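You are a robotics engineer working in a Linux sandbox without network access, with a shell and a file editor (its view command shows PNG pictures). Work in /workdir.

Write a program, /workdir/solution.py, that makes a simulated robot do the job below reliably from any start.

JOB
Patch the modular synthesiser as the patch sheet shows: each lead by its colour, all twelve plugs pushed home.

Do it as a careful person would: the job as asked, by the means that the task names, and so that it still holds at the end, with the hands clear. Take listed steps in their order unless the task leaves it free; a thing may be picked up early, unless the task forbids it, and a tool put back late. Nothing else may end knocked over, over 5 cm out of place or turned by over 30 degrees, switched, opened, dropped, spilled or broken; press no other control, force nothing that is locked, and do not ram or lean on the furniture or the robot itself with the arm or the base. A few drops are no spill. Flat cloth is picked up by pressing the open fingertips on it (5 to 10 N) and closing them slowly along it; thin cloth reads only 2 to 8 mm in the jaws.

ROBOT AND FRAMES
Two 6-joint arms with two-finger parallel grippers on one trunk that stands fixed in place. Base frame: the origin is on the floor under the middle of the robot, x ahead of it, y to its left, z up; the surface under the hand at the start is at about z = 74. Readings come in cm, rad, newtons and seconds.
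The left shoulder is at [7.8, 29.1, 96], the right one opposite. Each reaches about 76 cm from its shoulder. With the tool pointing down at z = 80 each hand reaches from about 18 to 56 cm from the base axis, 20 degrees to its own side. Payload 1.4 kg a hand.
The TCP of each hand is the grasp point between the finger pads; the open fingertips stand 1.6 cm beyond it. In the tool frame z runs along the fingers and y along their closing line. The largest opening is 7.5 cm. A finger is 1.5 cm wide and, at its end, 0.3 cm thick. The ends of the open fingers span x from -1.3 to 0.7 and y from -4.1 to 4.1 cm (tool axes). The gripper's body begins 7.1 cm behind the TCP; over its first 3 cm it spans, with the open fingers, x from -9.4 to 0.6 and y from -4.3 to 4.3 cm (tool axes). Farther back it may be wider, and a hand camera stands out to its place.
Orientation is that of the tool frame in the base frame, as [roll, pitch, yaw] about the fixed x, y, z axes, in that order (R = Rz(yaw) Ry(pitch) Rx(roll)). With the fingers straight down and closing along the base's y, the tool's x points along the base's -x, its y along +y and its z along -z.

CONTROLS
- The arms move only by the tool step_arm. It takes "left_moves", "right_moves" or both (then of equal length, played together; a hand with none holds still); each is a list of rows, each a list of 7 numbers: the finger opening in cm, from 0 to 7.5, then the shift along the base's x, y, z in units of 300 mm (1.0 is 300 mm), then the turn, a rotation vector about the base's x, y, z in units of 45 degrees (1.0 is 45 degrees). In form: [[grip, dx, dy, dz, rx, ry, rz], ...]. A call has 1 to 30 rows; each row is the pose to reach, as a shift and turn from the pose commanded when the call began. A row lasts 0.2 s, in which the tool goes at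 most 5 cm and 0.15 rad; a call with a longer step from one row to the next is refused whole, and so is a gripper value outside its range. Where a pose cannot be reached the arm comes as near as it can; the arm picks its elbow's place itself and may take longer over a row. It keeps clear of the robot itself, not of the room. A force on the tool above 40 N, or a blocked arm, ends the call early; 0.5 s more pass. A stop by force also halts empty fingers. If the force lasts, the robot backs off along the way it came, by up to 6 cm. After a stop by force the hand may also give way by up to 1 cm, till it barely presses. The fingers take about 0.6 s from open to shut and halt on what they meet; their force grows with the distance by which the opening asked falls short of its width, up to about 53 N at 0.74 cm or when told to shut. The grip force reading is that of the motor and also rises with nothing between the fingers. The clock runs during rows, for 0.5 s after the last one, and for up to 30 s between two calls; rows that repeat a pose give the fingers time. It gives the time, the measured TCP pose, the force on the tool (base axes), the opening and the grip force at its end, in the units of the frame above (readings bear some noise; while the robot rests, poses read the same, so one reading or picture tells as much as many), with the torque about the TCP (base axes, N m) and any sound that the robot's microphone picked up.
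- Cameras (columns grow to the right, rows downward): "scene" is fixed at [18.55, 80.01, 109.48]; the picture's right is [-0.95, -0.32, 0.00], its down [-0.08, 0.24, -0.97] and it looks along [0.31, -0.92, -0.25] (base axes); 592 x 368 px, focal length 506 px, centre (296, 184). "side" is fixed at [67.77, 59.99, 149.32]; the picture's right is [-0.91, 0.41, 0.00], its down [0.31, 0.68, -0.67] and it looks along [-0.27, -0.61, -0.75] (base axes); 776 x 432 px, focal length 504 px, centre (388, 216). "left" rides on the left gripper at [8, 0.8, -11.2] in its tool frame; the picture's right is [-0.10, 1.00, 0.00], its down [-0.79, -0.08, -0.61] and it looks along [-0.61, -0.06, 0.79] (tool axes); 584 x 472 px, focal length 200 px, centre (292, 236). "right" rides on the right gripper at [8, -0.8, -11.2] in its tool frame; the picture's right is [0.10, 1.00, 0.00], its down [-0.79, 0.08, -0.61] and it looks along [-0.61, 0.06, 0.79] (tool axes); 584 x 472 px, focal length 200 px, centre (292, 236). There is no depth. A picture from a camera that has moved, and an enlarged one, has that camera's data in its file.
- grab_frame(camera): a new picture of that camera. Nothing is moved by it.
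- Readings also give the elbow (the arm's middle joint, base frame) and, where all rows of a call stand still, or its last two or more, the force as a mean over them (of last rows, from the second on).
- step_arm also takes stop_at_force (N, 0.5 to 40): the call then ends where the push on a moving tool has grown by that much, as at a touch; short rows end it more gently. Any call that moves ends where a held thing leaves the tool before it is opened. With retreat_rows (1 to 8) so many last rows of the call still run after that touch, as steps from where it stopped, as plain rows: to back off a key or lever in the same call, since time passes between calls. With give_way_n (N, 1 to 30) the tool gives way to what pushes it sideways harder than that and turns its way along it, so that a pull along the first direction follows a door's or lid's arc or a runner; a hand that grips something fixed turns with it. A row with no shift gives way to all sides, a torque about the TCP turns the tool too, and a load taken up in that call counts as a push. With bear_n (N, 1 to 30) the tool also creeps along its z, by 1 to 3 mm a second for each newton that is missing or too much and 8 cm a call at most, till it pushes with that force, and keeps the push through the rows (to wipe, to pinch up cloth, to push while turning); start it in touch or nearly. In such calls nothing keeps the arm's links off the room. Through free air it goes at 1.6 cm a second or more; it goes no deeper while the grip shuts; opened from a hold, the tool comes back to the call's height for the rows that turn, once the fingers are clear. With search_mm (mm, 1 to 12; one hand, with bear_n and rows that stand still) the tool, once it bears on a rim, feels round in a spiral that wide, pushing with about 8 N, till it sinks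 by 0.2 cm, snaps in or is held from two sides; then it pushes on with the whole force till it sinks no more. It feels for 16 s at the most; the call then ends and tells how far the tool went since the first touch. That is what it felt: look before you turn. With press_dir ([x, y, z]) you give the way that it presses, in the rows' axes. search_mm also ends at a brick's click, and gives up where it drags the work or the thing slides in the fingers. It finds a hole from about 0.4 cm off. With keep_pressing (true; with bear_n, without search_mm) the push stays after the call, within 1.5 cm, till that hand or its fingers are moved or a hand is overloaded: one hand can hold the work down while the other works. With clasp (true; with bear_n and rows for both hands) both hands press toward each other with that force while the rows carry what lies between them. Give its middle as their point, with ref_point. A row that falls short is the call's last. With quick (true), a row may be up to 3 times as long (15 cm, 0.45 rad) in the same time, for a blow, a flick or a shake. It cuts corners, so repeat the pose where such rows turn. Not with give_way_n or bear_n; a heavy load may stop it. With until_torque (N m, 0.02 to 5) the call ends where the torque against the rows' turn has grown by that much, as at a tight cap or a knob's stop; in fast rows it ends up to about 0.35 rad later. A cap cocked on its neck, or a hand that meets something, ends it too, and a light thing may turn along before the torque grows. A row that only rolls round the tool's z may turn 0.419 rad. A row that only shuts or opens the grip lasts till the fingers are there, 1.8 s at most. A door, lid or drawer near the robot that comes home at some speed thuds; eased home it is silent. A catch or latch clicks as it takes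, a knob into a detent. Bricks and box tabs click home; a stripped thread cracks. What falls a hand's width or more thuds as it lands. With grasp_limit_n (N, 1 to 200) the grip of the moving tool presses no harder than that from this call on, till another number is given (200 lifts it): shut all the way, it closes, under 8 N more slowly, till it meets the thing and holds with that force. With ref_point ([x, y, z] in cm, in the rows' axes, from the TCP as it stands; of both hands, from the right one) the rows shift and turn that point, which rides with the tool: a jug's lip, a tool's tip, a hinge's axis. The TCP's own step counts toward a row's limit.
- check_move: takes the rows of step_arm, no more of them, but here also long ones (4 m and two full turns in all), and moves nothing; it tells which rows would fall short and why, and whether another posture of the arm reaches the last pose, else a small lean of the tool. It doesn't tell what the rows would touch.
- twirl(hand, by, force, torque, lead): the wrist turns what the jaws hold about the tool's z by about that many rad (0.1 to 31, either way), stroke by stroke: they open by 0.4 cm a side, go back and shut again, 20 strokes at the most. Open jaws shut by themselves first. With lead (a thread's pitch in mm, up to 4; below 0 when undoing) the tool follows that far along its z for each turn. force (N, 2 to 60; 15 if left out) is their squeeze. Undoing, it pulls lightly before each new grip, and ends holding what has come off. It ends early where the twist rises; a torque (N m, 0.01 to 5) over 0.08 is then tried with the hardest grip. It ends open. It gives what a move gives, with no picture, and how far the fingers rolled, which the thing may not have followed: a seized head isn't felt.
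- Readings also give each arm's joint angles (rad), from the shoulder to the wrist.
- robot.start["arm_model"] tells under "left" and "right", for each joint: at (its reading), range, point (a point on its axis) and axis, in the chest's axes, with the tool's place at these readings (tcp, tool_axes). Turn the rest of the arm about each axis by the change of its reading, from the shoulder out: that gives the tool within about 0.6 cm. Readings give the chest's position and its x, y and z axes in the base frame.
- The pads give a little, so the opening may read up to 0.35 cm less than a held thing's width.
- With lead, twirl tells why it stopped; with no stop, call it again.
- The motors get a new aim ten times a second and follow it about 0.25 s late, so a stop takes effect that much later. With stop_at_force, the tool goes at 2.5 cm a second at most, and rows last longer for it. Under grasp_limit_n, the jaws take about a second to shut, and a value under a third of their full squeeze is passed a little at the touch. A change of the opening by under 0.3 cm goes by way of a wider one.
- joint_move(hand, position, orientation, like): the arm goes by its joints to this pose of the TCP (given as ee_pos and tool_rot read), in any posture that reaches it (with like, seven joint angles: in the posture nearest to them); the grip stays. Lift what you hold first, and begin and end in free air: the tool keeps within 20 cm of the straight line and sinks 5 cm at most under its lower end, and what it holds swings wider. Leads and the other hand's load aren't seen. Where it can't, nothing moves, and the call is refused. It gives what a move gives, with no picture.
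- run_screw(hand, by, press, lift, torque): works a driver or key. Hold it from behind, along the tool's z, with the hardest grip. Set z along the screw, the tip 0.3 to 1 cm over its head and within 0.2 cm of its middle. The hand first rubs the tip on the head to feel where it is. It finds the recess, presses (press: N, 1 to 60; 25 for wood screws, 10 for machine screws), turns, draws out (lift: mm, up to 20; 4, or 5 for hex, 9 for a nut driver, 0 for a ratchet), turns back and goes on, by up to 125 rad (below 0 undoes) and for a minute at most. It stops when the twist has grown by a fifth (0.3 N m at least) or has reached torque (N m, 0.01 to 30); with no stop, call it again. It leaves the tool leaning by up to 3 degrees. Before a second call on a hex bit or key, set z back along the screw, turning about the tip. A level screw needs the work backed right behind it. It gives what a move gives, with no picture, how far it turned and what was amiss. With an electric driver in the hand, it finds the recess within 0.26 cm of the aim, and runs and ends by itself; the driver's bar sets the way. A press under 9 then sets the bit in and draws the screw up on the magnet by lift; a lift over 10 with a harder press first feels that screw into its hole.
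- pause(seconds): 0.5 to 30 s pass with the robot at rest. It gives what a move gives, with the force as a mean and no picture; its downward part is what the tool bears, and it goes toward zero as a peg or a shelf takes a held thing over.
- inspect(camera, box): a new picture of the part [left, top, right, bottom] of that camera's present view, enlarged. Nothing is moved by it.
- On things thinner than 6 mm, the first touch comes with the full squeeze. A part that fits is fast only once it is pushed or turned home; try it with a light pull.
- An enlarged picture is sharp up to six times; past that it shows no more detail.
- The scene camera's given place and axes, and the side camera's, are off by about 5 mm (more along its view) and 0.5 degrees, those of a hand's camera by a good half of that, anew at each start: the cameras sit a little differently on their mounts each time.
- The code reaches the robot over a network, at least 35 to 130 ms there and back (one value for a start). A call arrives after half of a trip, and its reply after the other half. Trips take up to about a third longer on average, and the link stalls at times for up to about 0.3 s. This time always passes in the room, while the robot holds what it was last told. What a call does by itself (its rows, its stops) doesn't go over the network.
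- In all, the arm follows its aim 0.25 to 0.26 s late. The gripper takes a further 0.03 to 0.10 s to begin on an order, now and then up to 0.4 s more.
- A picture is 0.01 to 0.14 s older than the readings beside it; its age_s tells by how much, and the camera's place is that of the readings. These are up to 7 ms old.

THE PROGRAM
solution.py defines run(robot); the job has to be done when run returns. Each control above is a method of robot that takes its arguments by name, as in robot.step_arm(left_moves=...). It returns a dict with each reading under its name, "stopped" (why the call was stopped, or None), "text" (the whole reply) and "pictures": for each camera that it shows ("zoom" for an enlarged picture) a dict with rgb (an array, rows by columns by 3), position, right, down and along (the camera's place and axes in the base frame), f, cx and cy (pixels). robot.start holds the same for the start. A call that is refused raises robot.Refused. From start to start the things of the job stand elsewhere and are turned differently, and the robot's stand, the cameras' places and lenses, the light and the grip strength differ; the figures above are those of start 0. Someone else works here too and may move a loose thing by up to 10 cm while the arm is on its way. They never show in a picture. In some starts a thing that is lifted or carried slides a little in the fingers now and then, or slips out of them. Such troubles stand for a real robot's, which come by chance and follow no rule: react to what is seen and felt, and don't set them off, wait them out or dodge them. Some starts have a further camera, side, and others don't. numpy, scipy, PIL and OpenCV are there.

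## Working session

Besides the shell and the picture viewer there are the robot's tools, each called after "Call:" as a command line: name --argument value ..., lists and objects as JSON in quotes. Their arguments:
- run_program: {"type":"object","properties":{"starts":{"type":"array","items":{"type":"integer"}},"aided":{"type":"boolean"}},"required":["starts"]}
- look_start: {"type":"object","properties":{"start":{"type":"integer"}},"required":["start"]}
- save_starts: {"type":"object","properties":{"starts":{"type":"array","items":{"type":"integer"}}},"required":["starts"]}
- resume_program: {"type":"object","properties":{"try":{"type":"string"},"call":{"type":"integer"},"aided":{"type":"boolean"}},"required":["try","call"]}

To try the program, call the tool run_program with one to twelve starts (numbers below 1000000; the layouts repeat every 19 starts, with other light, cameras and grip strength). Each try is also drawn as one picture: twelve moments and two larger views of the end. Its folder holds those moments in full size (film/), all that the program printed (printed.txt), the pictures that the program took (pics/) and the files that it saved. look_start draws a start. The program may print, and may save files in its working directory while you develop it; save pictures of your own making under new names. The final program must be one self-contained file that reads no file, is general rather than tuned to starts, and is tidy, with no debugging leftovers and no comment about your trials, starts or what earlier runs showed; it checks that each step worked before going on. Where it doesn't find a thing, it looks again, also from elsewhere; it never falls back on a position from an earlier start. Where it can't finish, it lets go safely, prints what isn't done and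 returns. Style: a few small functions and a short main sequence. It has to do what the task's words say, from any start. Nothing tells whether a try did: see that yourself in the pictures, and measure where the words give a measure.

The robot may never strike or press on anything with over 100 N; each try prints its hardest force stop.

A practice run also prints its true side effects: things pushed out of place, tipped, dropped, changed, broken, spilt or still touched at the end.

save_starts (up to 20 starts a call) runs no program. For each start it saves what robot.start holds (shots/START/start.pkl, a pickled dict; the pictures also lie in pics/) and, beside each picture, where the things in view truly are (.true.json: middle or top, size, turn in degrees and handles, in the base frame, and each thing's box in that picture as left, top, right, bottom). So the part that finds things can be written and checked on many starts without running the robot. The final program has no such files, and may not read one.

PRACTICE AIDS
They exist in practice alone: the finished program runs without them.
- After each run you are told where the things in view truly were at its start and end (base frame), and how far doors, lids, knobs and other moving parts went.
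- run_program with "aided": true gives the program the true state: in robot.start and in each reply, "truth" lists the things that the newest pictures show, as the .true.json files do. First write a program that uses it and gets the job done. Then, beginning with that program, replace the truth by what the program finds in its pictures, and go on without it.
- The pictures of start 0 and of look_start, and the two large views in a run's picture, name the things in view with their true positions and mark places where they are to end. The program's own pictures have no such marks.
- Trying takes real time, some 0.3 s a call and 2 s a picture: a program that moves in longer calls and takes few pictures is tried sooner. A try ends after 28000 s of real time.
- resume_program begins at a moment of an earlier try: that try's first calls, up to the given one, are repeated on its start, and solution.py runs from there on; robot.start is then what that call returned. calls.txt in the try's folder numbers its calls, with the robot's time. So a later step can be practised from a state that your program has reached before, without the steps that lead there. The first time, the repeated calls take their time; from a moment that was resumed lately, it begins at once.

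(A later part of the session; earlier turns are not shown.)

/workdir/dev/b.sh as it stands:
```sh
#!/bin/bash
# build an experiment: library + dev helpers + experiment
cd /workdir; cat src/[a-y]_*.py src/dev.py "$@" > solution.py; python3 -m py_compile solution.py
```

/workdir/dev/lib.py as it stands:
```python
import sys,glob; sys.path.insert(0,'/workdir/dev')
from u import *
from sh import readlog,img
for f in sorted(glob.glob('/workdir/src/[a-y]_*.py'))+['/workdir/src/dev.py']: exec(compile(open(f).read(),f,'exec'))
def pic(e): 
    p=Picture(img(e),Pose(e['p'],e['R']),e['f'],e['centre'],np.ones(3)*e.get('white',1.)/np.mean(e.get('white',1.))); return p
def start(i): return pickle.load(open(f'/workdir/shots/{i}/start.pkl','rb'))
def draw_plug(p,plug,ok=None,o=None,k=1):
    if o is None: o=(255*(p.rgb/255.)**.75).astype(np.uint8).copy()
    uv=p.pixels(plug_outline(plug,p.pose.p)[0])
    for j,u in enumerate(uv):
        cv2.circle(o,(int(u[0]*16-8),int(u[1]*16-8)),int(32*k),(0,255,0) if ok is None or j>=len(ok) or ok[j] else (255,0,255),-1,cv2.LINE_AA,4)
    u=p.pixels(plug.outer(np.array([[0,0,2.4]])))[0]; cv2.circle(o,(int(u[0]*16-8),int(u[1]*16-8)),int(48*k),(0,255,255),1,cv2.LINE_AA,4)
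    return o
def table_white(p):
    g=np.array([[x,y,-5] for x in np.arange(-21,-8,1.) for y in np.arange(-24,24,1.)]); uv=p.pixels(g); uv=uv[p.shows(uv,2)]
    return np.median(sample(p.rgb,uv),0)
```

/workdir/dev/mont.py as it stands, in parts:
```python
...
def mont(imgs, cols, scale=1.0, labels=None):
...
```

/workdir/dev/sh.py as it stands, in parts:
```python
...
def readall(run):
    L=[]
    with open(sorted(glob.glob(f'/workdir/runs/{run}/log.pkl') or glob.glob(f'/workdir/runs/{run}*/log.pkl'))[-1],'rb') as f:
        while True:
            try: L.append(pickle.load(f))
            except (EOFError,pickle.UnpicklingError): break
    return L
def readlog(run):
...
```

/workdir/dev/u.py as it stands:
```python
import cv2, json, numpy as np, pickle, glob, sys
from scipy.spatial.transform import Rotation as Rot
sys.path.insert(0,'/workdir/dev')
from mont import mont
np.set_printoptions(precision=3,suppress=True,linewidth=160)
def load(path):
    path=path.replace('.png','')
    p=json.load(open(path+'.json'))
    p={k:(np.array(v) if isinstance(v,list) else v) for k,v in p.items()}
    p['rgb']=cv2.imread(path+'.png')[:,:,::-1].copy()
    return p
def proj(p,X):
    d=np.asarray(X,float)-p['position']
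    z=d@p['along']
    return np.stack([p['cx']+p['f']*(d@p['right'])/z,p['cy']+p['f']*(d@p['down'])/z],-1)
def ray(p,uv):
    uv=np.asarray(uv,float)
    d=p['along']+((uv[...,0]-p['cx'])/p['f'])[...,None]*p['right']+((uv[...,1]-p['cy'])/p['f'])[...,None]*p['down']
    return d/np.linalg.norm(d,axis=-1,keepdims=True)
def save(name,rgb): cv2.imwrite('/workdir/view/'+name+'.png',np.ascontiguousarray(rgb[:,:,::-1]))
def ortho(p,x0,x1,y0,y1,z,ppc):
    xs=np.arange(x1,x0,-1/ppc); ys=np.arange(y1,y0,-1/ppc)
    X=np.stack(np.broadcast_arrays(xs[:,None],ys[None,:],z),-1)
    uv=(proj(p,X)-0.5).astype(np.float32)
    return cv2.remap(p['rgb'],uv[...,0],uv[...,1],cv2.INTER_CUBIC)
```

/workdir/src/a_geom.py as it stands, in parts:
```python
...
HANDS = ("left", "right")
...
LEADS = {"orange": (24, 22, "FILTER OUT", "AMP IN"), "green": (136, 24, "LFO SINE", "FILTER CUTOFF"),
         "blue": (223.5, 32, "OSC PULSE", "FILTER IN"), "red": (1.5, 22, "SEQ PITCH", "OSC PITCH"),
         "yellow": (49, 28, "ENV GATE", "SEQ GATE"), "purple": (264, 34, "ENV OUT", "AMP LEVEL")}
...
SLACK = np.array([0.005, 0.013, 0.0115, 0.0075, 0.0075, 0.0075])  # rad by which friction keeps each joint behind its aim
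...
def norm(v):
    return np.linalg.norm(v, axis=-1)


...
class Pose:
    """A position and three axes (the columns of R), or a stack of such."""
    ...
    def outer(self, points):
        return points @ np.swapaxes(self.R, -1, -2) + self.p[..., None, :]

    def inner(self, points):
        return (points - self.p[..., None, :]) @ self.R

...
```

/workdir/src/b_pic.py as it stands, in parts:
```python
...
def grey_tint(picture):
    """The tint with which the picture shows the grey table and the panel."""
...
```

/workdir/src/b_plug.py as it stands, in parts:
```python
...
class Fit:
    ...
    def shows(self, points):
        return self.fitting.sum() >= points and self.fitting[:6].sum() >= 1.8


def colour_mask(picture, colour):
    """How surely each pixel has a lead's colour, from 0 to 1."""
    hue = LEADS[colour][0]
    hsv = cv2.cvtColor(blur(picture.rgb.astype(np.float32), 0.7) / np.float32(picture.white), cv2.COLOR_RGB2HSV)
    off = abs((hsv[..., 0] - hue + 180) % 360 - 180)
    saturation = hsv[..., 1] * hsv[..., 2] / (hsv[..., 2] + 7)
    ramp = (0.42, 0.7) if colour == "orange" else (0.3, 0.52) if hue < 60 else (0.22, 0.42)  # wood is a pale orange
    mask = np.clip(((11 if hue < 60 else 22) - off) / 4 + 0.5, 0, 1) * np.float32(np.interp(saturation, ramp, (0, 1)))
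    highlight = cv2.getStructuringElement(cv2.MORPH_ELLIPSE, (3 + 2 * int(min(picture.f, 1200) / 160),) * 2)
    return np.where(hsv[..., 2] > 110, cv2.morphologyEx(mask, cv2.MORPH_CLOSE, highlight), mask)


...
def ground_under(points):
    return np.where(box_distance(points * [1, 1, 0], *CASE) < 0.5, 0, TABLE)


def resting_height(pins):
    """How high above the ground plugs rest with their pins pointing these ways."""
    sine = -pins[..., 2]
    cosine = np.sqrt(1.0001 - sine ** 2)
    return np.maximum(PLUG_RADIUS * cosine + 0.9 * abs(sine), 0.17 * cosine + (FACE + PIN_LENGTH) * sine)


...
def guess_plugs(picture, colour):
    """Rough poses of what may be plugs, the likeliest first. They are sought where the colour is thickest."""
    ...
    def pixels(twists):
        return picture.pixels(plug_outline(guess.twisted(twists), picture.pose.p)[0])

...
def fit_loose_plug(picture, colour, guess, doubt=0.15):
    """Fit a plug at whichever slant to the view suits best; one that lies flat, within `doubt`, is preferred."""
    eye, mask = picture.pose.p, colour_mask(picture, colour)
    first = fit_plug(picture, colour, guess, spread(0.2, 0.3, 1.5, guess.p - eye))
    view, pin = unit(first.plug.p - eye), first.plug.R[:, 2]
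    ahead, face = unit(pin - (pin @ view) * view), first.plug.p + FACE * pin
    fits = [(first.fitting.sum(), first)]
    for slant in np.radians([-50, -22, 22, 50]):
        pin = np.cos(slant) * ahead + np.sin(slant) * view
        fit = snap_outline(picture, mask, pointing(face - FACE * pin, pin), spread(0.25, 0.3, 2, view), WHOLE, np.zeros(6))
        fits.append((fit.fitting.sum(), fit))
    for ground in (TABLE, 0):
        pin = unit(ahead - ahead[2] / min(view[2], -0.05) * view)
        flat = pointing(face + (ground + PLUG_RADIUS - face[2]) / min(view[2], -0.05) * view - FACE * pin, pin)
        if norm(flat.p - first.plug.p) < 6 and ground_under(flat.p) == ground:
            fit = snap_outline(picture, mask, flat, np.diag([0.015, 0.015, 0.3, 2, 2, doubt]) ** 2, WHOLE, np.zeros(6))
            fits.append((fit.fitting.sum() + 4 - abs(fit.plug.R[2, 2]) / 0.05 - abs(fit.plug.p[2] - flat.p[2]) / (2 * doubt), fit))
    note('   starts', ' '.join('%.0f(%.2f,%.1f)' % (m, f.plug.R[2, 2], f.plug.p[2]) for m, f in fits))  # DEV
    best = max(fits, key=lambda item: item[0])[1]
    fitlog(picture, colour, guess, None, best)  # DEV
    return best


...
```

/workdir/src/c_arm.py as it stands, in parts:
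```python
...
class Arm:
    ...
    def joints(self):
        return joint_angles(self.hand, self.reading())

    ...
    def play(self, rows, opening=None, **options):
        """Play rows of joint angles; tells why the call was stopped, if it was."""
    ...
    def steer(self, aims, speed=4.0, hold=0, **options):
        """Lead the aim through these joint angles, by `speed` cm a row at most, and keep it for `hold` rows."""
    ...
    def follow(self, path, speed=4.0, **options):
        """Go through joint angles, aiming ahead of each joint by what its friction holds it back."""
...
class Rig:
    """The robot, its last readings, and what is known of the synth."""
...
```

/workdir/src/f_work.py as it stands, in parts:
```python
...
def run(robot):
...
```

View /workdir/view/a.png

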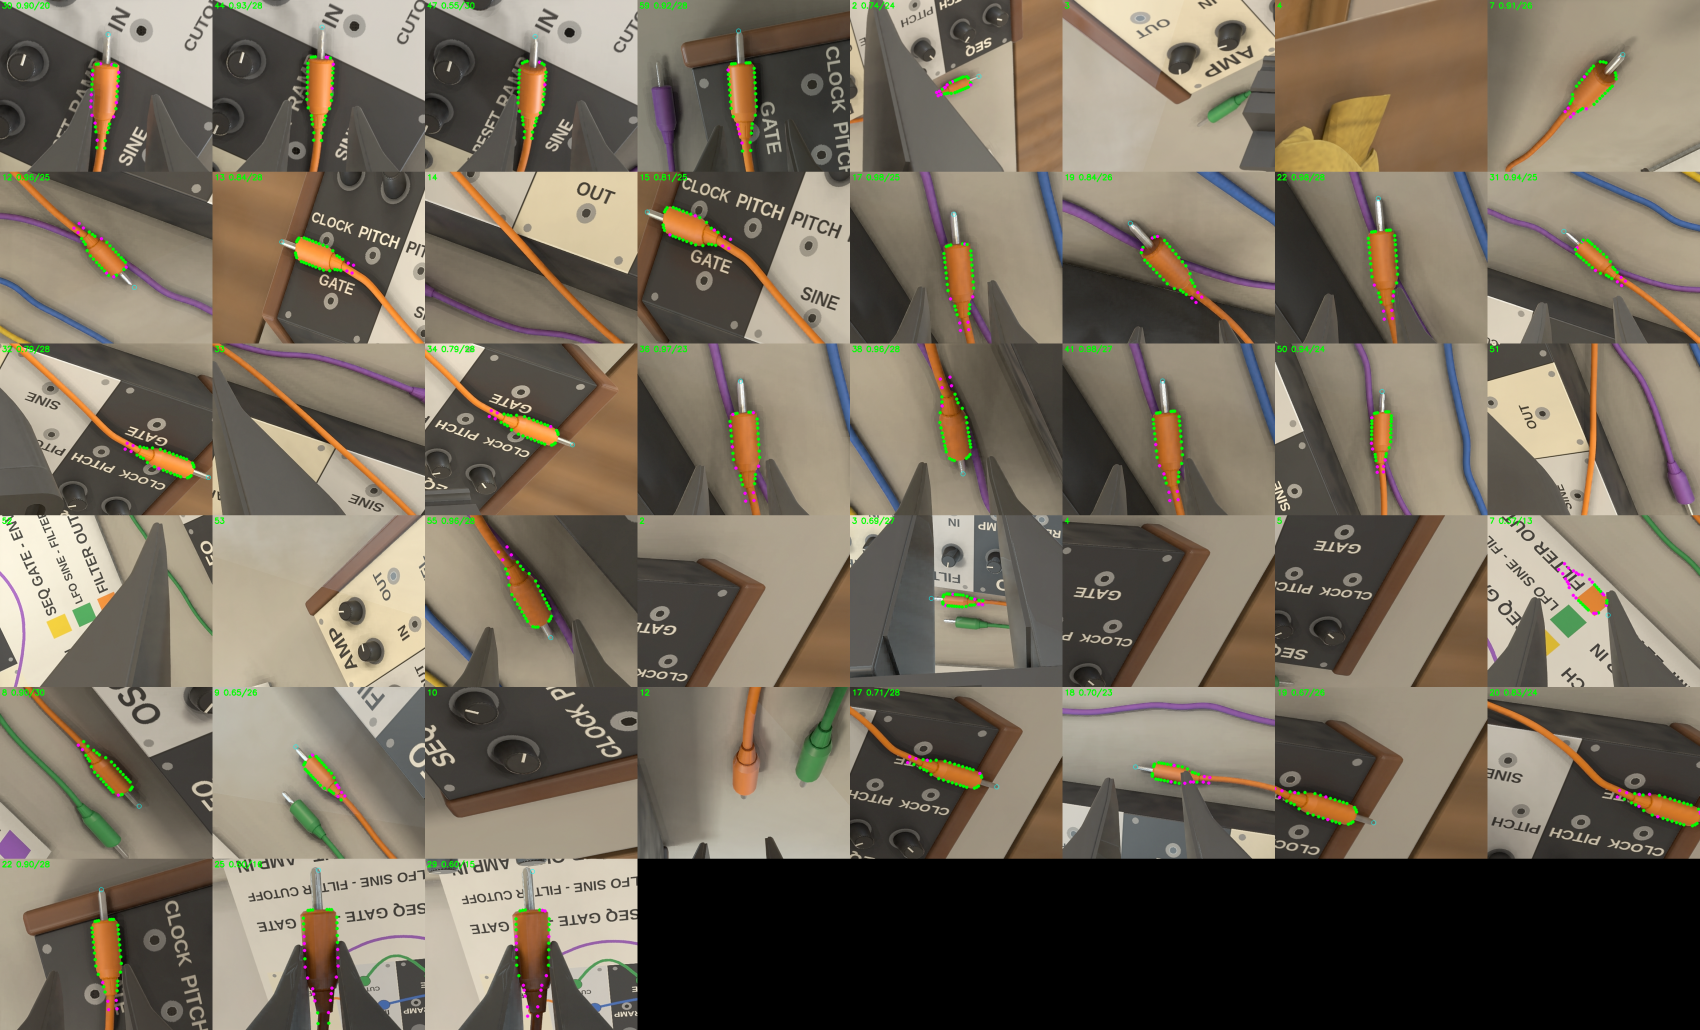

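```bash
cd /workdir; python3 - <<'E'
s=open('/workdir/src/b_plug.py').read()
s=s.replace("    saturation = hsv[..., 1] * hsv[..., 2] / (hsv[..., 2] + 7)\n","    saturation = hsv[..., 1] * np.interp(hsv[..., 2], (0, 25, 70, 160, 220), (0, 0.8, 0.92, 0.97, 1.3))\n")
s=s.replace("    fits = [(first.fitting.sum(), first)]\n","    fits = [(0, first)]\n")
s=s.replace("        fits.append((fit.fitting.sum(), fit))\n","        fits.append((0, fit))\n")
s=s.replace("fits.append((fit.fitting.sum() + 4 - abs","fits.append((4 - abs")
s=s.replace('''    note('   starts', ' '.join('%.0f(%.2f,%.1f)' % (m, f.plug.R[2, 2], f.plug.p[2]) for m, f in fits))  # DEV
    best = max(fits, key=lambda item: item[0])[1]
''','''    note('   starts', ' '.join('%.0f(%.2f,%.1f)' % (m + f.merit(), f.plug.R[2, 2], f.plug.p[2]) for m, f in fits))  # DEV
    best = max(fits, key=lambda item: item[0] + item[1].merit())[1]
''')
s=s.replace('''self.fitting[:6].sum() >= 1.8
''','''self.fitting[:6].sum() >= 1.8

    def merit(self):
        """How well the outline fits, less for a loose plug that would point up, sink into the ground or float."""
        pin = self.plug.R[:, 2]
        afloat = self.plug.p[2] - ground_under(self.plug.p) - resting_height(pin)
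        return self.fitting.sum() - 10 * max(pin[2], 0) - min(max(-2 * afloat, afloat), 3)
''')
open('/workdir/src/b_plug.py','w').write(s)
E
cat > dev/t33.py <<'E'
# wide views: guesses for all colours against the truth
exec(open('/workdir/dev/lib.py').read())
import time
def note(*a): pass
ims=[];lab=[];tot=np.zeros(4)
for arg in sys.argv[1:]:
    run,*r=arg.split(':'); L=readlog(run)
    for i,e in enumerate(L):
        if e['cam'] in HANDS and e['tag']=='located' and e['p'][2]>15 and (not r or str(i) in r[0].split(',')):
            p=pic(e); p.white=grey_tint(p); o=(255*(p.rgb/255.)**.75).astype(np.uint8).copy(); s=''; t=time.time(); S=Pose(*e['synth'])
            for c in LEADS:
                T=[S.inner(np.array([t_['centre']]))[0] for t_ in e['truth'] or [] if t_['name']==c+' plug']
                G=guess_plugs(p,c); s+=' | '+c[0]+str(len(T))
                for k,g in enumerate(G[:4]):
                    d=min([norm(t_-g.p) for t_ in T],default=99); s+=' %.2f%s'%(g.score,'*' if d<2 else '')
                    u=p.pixels(g.outer(np.array([[0,0,-1.5],[0,0,2.4]])))
                    cv2.arrowedLine(o,tuple(map(int,u[0])),tuple(map(int,u[1])),(0,255,0) if g.score>.5 else (255,0,255),1,cv2.LINE_AA,0,.3)
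            print(run[4:],i,p.white.round(2),s,'%.1fs'%(time.time()-t)); ims.append(o); lab.append(f'{run[4:]} {i}')
n=min(len(ims),12); ims=ims[::max(1,len(ims)//12)][:12]; lab=lab[::max(1,len(lab)//12)][:12]; cols=2 if n<=4 else 3 if n<=6 else 4
save('a',mont(ims,cols,min(1,1900/584/cols),lab))
E
python3 dev/t33.py 010_start9 010_start5 010_start2 010_start0:1,4,8,31,36
```

```text
start9 1 [1.1  1.02 0.89]  | o0 0.43 | g2 0.35 | b2 0.76 0.75* | r2 0.87* 0.70 0.51 0.49 | y2 0.89* 0.83* | p2 0.80 0.66* 0.2s
start9 4 [1.1  1.02 0.89]  | o0 0.82 0.51 0.32 | g2 0.88* 0.79* 0.37 | b2 0.77* | r2 0.75* 0.75* | y2 0.85* 0.82* 0.38 | p2 0.70 0.48 0.2s
start9 8 [1.06 1.03 0.91]  | o0 0.60 | g2 0.63* 0.60 | b2 0.35 | r2 0.58 0.41 | y2 | p2 0.37 0.2s
start9 14 [1.06 1.03 0.91]  | o0 0.75 0.69 0.56 0.49 | g2 0.40 | b2 0.79 0.73* | r2 0.78* 0.65 0.58* 0.55 | y2 0.80* 0.80* | p2 0.84* 0.77 0.3s
start9 19 [1.06 1.03 0.91]  | o0 0.73 0.69 0.41 0.34 | g2 0.94* 0.87* 0.35 0.33 | b2 0.80* | r2 0.59 0.58 0.51 | y2 0.86* | p2 0.76* 0.2s
start9 26 [1.09 1.02 0.89]  | o0 0.72 0.45 | g2 0.80* 0.32 | b2 0.87* 0.37 | r2 0.93* 0.40* | y2 0.87* | p2 0.92 0.53 0.3s
start9 29 [1.09 1.02 0.9 ]  | o0 0.91 0.44 0.30 | g2 0.79* 0.35 | b2 0.82* 0.36 | r2 0.96* 0.85* | y2 0.88* | p2 0.85* 0.52 0.3s
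start9 33 [1.09 1.02 0.89]  | o0 0.53 0.51 0.36 | g2 0.65* 0.33 | b2 0.88* 0.79* | r2 0.92* 0.86* 0.62 0.51 | y2 0.90* 0.83* | p2 0.89* 0.64* 0.3s
start9 38 [1.09 1.02 0.89]  | o0 0.68 0.34 | g2 0.81* 0.68* 0.34 | b2 0.80* 0.34 | r2 0.69* 0.68 0.63 0.49 | y2 0.83* 0.32 | p2 0.79* 0.40 0.2s
start9 43 [1.09 1.02 0.89]  | o0 0.86 0.42 0.34 | g2 0.76* 0.39 | b2 0.85* 0.43 | r2 0.88* 0.88* | y2 0.71* | p2 0.89* 0.59 0.3s
start9 46 [1.08 1.02 0.9 ]  | o0 0.52 0.35 0.31 | g2 0.89* 0.49 | b2 0.84* 0.43 | r2 0.35* | y2 0.84* | p2 0.86* 0.58 0.2s
start9 48 [1.09 1.02 0.89]  | o0 0.73 0.49 | g2 0.85* 0.33 | b2 0.85 0.38 | r2 0.84* 0.83* | y2 0.83* | p2 0.94* 0.48 0.2s
start9 53 [1.09 1.02 0.89]  | o0 0.80 0.61 0.56 0.49 | g2 0.74 0.40 0.39 | b2 0.83* 0.69* | r2 0.56 0.55* 0.49 0.38 | y2 0.83* 0.65* 0.30 | p2 0.76 0.66* 0.2s
start9 58 [1.05 1.03 0.91]  | o0 0.75 0.53 0.42 | g2 0.92* 0.83* 0.42 | b2 0.73* | r2 0.80 0.54 | y2 0.91 | p2 0.86* 0.2s
start5 1 [1.12 1.02 0.85]  | o1 | g1 0.36* | b2 0.88* 0.78* | r2 0.93* 0.66* 0.55 0.52 | y2 0.91* 0.87* | p2 0.92* 0.82* 0.2s
start5 5 [1.13 1.03 0.84]  | o1 0.57* | g1 0.65 | b2 | r2 | y2 | p2 0.94* 0.30 0.1s
start5 11 [1.13 1.02 0.85]  | o1 0.80 0.70* 0.55 0.48 | g1 | b2 0.84* 0.73* | r2 0.84* 0.61* | y2 0.82* 0.81* | p2 0.95* 0.85* 0.2s
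start5 30 [1.13 1.03 0.84]  | o1 0.70 0.58 0.57* 0.55 | g1 0.39 0.30* | b2 0.81* 0.81 | r2 0.94* 0.60* 0.59 0.36 | y2 0.96* 0.81* | p2 0.87* 0.87* 0.2s
start5 49 [1.13 1.03 0.84]  | o1 0.75 0.35 | g1 0.55* | b2 0.87* 0.84* | r2 0.94* 0.77* 0.55 0.50 | y2 0.90* 0.88* | p2 0.93* 0.90* 0.2s
start2 1 [1.08 1.02 0.89]  | o0 | g2 0.70* 0.50 0.49 0.44* | b2 0.90* 0.78* | r2 0.88* 0.79 0.42 0.31 | y2 0.86* 0.82* 0.31 | p2 0.86* 0.79* 0.31 0.2s
start2 6 [1.09 1.03 0.89]  | o0 0.76 0.49 | g2 0.72* 0.69* 0.38 | b2 0.47 | r2 | y2 | p2 0.37 0.2s
start2 16 [1.09 1.02 0.89]  | o0 0.63 0.56 0.52 | g2 0.66 0.47 0.46 0.34 | b2 0.78* 0.75* | r2 0.85* 0.83 0.57 0.55 | y2 0.86* 0.85* | p2 0.80 0.71* 0.48 0.3s
start2 21 [1.09 1.02 0.89]  | o0 0.75 0.51 | g2 0.95* 0.84* | b2 0.86* | r2 0.83* | y2 0.86 | p2 0.88* 0.30 0.2s
start0 1 [1.16 1.03 0.8 ]  | o0 | g2 0.43 0.39 | b2 0.94* 0.80* | r2 0.84* 0.83* 0.47 0.45 | y2 0.75* 0.74* | p2 0.77* 0.76* 0.2s
start0 8 [1.16 1.03 0.8 ]  | o0 0.35 | g2 0.52* 0.42 0.41 | b2 0.87* 0.87* | r2 0.95* 0.91* 0.48 0.46 | y2 0.85* 0.82 | p2 0.83* 0.79* 0.2s
start0 31 [1.2  1.02 0.79]  | o0 0.38 | g2 0.65* 0.53 | b2 | r2 0.45 | y2 | p2 0.44 0.42* 0.35 0.2s
start0 36 [1.2  1.02 0.78]  | o0 | g2 0.61 0.59 0.57 0.57 | b2 0.80* 0.78* | r2 0.83* 0.74* 0.36 | y2 0.75 0.75* 0.43 | p2 0.85* 0.76* 0.3s
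```

View /workdir/view/a.png

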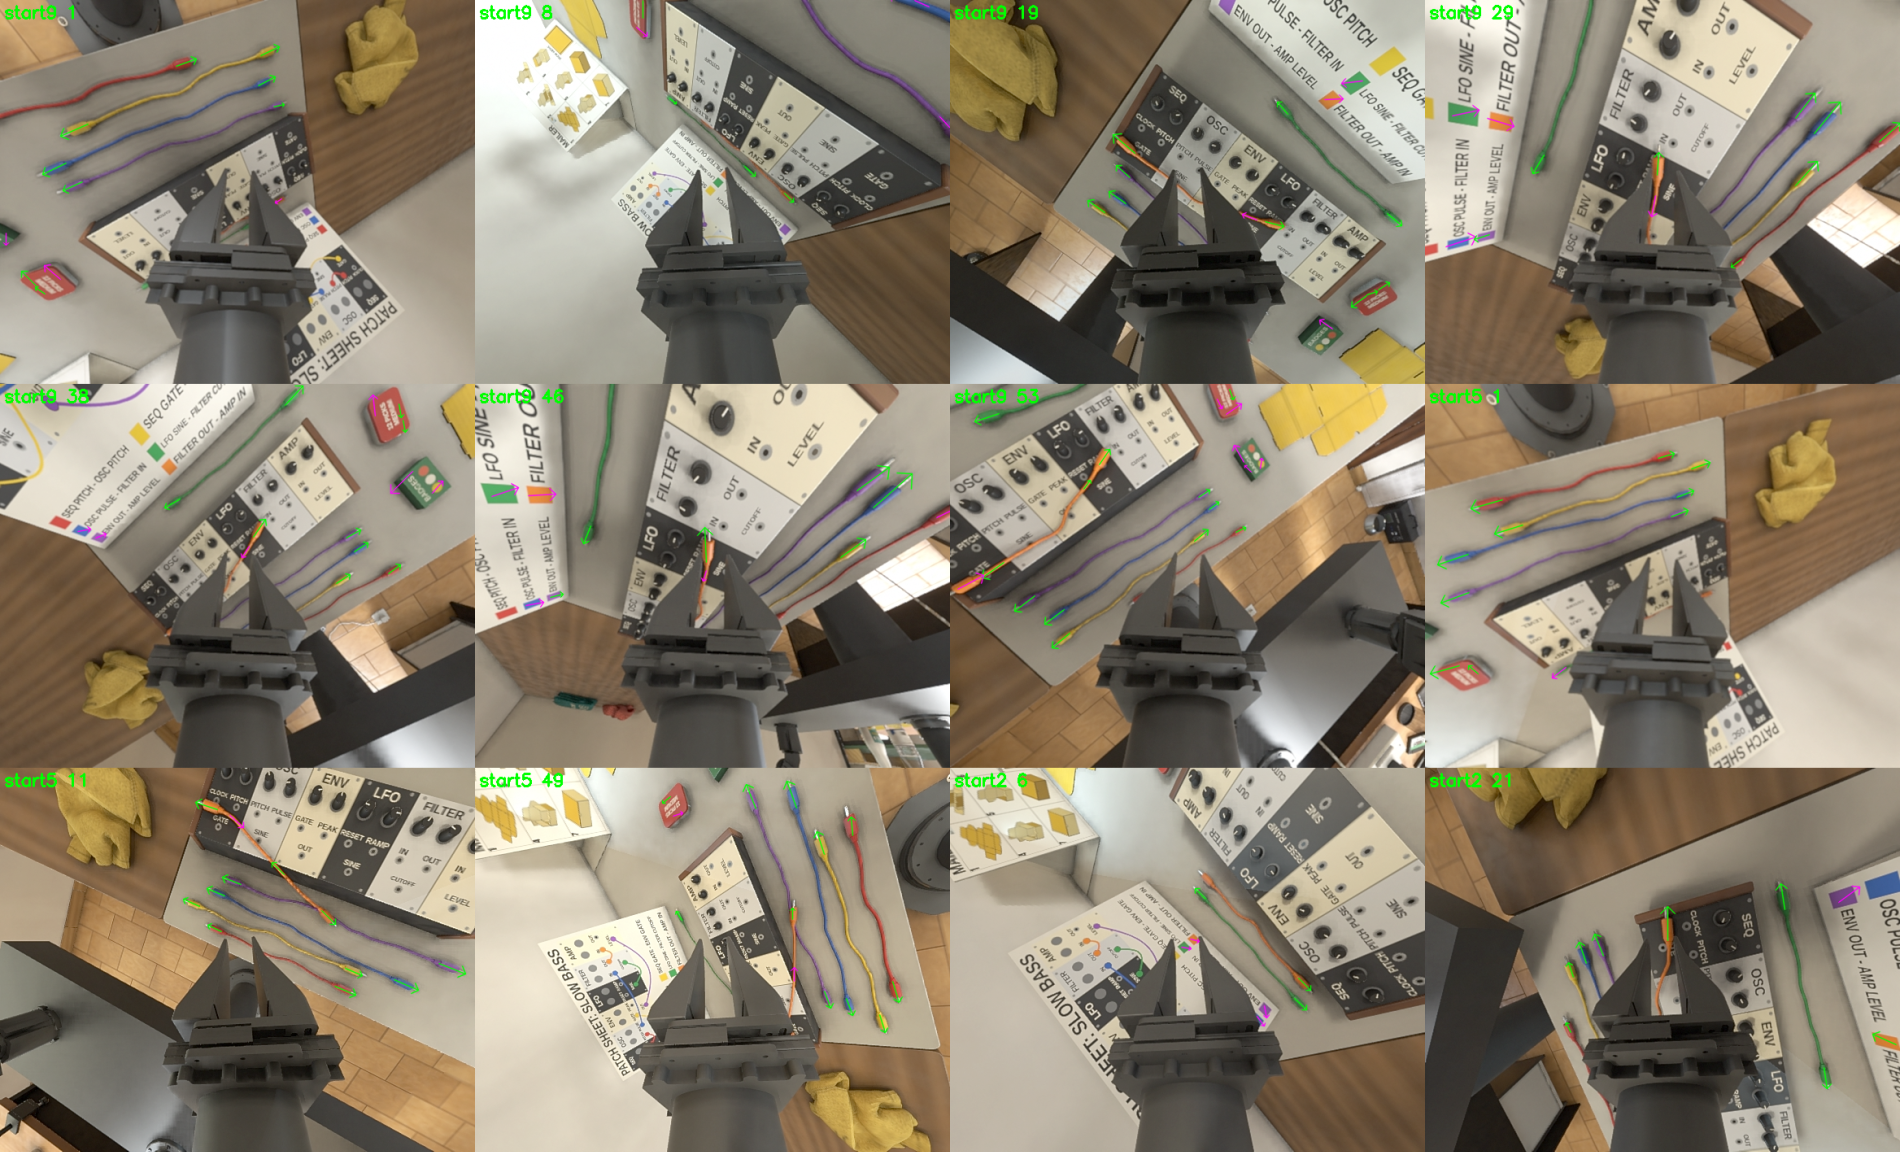

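```bash
cd /workdir; python3 - <<'E'
exec(open('/workdir/dev/lib.py').read())
from sh import readall
M=[e for e in readall('010_start2') if e.get('kind')=='move']
np.set_printoptions(precision=1,suppress=True,linewidth=200,formatter={'float':lambda x:'%6.1f'%x})
for a,b in zip(M,M[1:]):
    if 50<b['clock']<102: print('%5.1f n%2d daim'%(b['clock'],b['n']),1e3*(b['aim']-a['aim']),'dq',1e3*(b['q']-a['q']),'lag',1e3*(b['aim']-b['q']),np.array(b['F']))
print(M[-8]['q'])
E
```

```text
 52.0 n15 daim [  84.5   10.9  405.9 -344.2  833.5 1904.6] dq [  80.5   14.9  378.3 -315.1  811.5 1919.6] lag [   2.1    7.9   12.3  -15.1   10.1   -0.1] [   0.6   -0.2    1.4]
 54.0 n 3 daim [  22.6   75.4   36.5 -123.6   15.6   11.1] dq [  19.8   72.4   41.4 -134.6   16.8    9.4] lag [   5.0   10.9    7.4   -4.2    8.9    1.5] [  -0.4   -0.4   -0.2]
 54.7 n 1 daim [  -0.2  -26.3  -22.3   14.4   -0.2  -14.6] dq [   0.0   -3.3   -3.5    1.7    0.9   -5.4] lag [   4.7  -12.0  -11.4    8.5    7.8   -7.6] [   1.8   -0.6   -2.2]
 55.8 n 2 daim [   8.3   58.6   40.8  -70.0    1.3   24.4] dq [   5.0   34.8   19.6  -52.6    3.3   12.0] lag [   8.0   11.7    9.8   -8.9    5.7    4.8] [   1.9   -1.6    2.7]
 56.8 n 1 daim [   0.0    0.0    0.0    0.0    0.0    0.0] dq [   0.2   -0.3    0.4   -7.9    3.8    1.2] lag [   7.8   12.1    9.3   -1.0    1.9    3.6] [   0.2   -0.3    2.0]
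 58.0 n 3 daim [ -34.9 -107.0  -75.2  157.0  -12.8  -36.1] dq [ -20.5  -81.1  -55.8  141.0   -5.9  -17.8] lag [  -6.6  -13.8  -10.1   15.0   -5.0  -14.7] [   0.3   -0.5   -0.8]
 62.4 n19 daim [-517.9   12.3   93.1 -1012.9  304.2 -1873.6] dq [-521.1  -14.0   69.6 -976.3  287.4 -1883.9] lag [  -3.4   12.5   13.4  -21.6   11.9   -4.4] [  -0.6    0.2    0.5]
 63.9 n 2 daim [  13.4   43.3   18.4  -47.2  -42.3  -24.2] dq [   3.4   43.0   25.8  -62.4  -19.7  -24.7] lag [   6.6   12.8    6.0   -6.4  -10.8   -3.8] [  -0.1   -0.1    0.5]
 64.6 n 1 daim [   0.1   -0.3  -23.0    1.0   -0.2   15.5] dq [   1.8    1.0   -3.4   -3.2   -3.7    8.5] lag [   4.9   11.4  -13.5   -2.2   -7.2    3.2] [  -2.1   -0.2    0.2]
 65.5 n 1 daim [  -1.2   19.8   47.3  -79.6   30.5   23.5] dq [   0.5   20.0   22.9  -77.9   15.8   19.7] lag [   3.2   11.2   10.8   -3.9    7.5    7.0] [   0.5   -1.8    0.7]
 66.2 n 1 daim [  -9.8  -26.1   -0.6   15.0   -0.1   -0.3] dq [  -4.7   -0.9    7.2    2.5    1.1    4.0] lag [  -1.9  -14.0    3.0    8.6    6.2    2.8] [   1.0   -0.4   -0.1]
 67.0 n 1 daim [  10.0   -0.0  -22.3   -0.0   -1.3  -14.4] dq [   4.1    0.9  -11.9    1.6    1.8   -5.0] lag [   4.0  -15.0   -7.5    6.9    3.1   -6.6] [   0.1    0.0   -0.8]
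 69.3 n 9 daim [  -1.0   40.6   26.6  -33.3  -13.8    1.0] dq [   1.1   10.3    5.6  -22.2   -1.5   -8.4] lag [   1.9   15.3   13.5   -4.2   -9.2    2.8] [  -0.1   -0.1    1.9]
 70.3 n 2 daim [  -1.9   19.1    7.2   63.6  -28.8   -2.8] dq [  -0.3    1.9    2.3   -3.1   -0.7    0.7] lag [   0.3   32.5   18.5   62.6  -37.3   -0.7] [   0.1    0.2    4.2]
 71.3 n 2 daim [  -0.3   13.4    9.9   23.2  -15.9    0.6] dq [  -1.3    1.0   -1.2    3.9   -3.2   -3.2] lag [   1.3   44.9   29.6   81.9  -50.1    3.2] [  -1.8    0.8    7.5]
 72.0 n 1 daim [  -1.3    1.0   -1.3    3.7   -3.1   -3.1] dq [  -1.9   -0.1    1.2   -0.6    0.5   -1.3] lag [   1.9   46.1   27.2   86.1  -53.7    1.3] [  -1.1    1.0    7.7]
 88.8 n 2 daim [   0.0    0.0    0.0    0.0    0.0    0.0] dq [  -5.3    8.7   21.1  -60.6   26.3   14.1] lag [   7.1   37.4    6.1  146.8  -80.0  -12.8] [  -1.3   -1.0    9.9]
 90.4 n 5 daim [   4.6 -132.3  -62.6   20.8   47.7    4.8] dq [   2.2  -72.8  -16.2  116.0  -19.7  -13.0] lag [   9.5  -22.1  -40.3   51.5  -12.5    5.0] [  -0.1   -0.7   -1.0]
 91.2 n 1 daim [  -4.8   -3.1  -19.2   40.0   26.2   10.7] dq [  -2.7   -2.9  -22.2   45.5   11.2    3.4] lag [   7.4  -22.3  -37.3   46.1    2.5   12.4] [   1.4   -1.0   -0.8]
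 92.8 n 3 daim [   7.8   69.2    8.1  -32.4  -34.9  -33.8] dq [   4.8   40.8  -11.6    9.4  -17.5  -20.1] lag [  10.4    6.1  -17.5    4.3  -14.9   -1.3] [  -0.2    0.3    0.7]
 93.6 n 1 daim [  -0.2  -25.8   -0.1  -15.0   -0.1   15.3] dq [   2.0   -2.4   -4.7   -1.9   -5.8    4.4] lag [   8.2  -17.4  -12.9   -8.8   -9.3    9.5] [   1.1   -1.3   -1.3]
 94.7 n 2 daim [   2.0   43.6   29.9  -33.7    0.8    6.7] dq [  -0.2   19.0   12.3  -40.5    2.7    6.4] lag [  10.4    7.2    4.6   -1.9  -11.2    9.8] [   0.9   -0.7    0.8]
 95.7 n 2 daim [  -0.1  -25.9  -23.0   15.0   -0.0    0.1] dq [   0.9   -2.8    0.8   -0.3   -2.4    1.6] lag [   9.4  -15.9  -19.2   13.4   -8.8    8.4] [  -0.1   -0.1   -0.4]
 96.4 n 1 daim [  -0.0    0.0   -0.0    0.0   -0.0    0.0] dq [  -0.5    0.8   -1.9    3.1    2.0   -1.6] lag [   9.9  -16.7  -17.2   10.3  -10.8   10.0] [   0.1   -0.4   -0.7]
 98.2 n 6 daim [  -0.0   40.2    4.0  -33.2   -0.0    0.0] dq [   0.5    8.0   -1.5  -15.8   -1.2    1.7] lag [   9.4   15.5  -11.8   -7.1   -9.6    8.3] [  -2.6   -1.4    3.0]
 99.4 n 3 daim [  -9.4   18.7   32.6   63.9  -29.2   -8.7] dq [  -6.4    1.2    3.2   -2.6    0.4    1.2] lag [   6.4   32.9   17.5   59.4  -39.1   -1.5] [  -0.7    0.6    8.7]
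100.4 n 2 daim [  -6.4   12.7   10.8   22.5  -15.3    0.9] dq [   0.0   -0.3    1.2    1.6   -2.7   -2.1] lag [  -0.0   45.9   27.2   80.3  -51.7    1.5] [  -1.0   -0.3    8.7]
101.2 n 1 daim [   0.0   -0.3    1.1    1.4   -2.6   -2.1] dq [  -1.4    0.4    0.2   -1.2    2.8   -0.9] lag [   1.4   45.2   28.1   83.0  -57.1    0.3] [   1.6    0.4    7.8]
[  -0.2    0.6    2.0   -0.2    0.8   -0.6]
```

```bash
cd /workdir; cat > dev/e7.py <<'E'
def run(robot):
    rig = Rig(robot); RIG.append(rig); arm = rig.arms[0]
    np.set_printoptions(formatter={'float': lambda x: '%6.1f' % x})
    q0 = np.array([-0.2, 0.35, 1.9, -0.1, 0.5, -0.4])
    arm.opening = 0
    arm.follow([q0]); arm.steer([q0], hold=2)
    last = [arm.joints()]
    def say(tag):
        q = arm.joints(); J = np.array(rig.state['left_joint angles'])[[0, 1, 3, 4, 5, 6]]
        note(tag, 'aim', 1e3 * (arm.aim - q0), 'dq', 1e3 * (q - last[0]), 'lag', 1e3 * (arm.aim - q), 'J', (1e3 * J).round().astype(int)); last[0] = q
    say('0')
    which = int(abs(robot.start['left_ee_pos'][0]) * 100) 
    mode = MODE.get(round(robot.start['right_ee_pos'][1], 1), None)
    note('sig', robot.start['right_ee_pos'], mode)
    if mode == 0:
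        for k in range(16): arm.play([arm.aim + .002]); say('up')
        for k in range(4): arm.play([arm.aim]); say('hold')
        for k in range(24): arm.play([arm.aim - .002]); say('down')
        for k in range(14): arm.play([arm.aim + .005]); say('up5')
    elif mode == 1:
        for A in (1.0, 1.3, 1.6, 2.0, 2.5, 3.0):
            for sg in (1, 1, 1, 1, -1, -1, -1, -1):
                q = arm.joints(); arm.play([q + sg * A * SLACK, q]); say('pulse%.1f' % (sg * A))
    elif mode == 2:
        for n in (1, 3, 8):
            for rep in range(3):
                for sg in (1, -1):
                    arm.play([q0 - sg * .03] * 2); last[0] = arm.joints()
                    arm.play(list(np.linspace(q0 - sg * .03, q0 + sg * SLACK, n + 1)[1:])); say('appr%d' % (sg * n))
                    arm.play([arm.aim]); say('  hold')
    else:
        for n in (6, 12, 20):
            for rep in range(3):
                for sg in (1, -1):
                    arm.play([q0 - sg * .03] * 2); last[0] = arm.joints()
                    arm.play([q0 + sg * (-1) ** k * SLACK * a for k, a in enumerate(np.linspace(2.6, 1.0, n))] + [q0]); say('dith%d' % (sg * n))
E
python3 - <<'E'
import pickle
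m={round(pickle.load(open(f'/workdir/shots/{i}/start.pkl','rb'))['right_ee_pos'][1],1):k for k,i in enumerate((0,2,5,9))}
print(m); open('/workdir/dev/e7.py','a').write(f'MODE = {m}\n')
E
bash dev/b.sh dev/e7.py
```

```text
{-43.6: 0, 4.7: 1, -16.1: 2, -14.1: 3}
```

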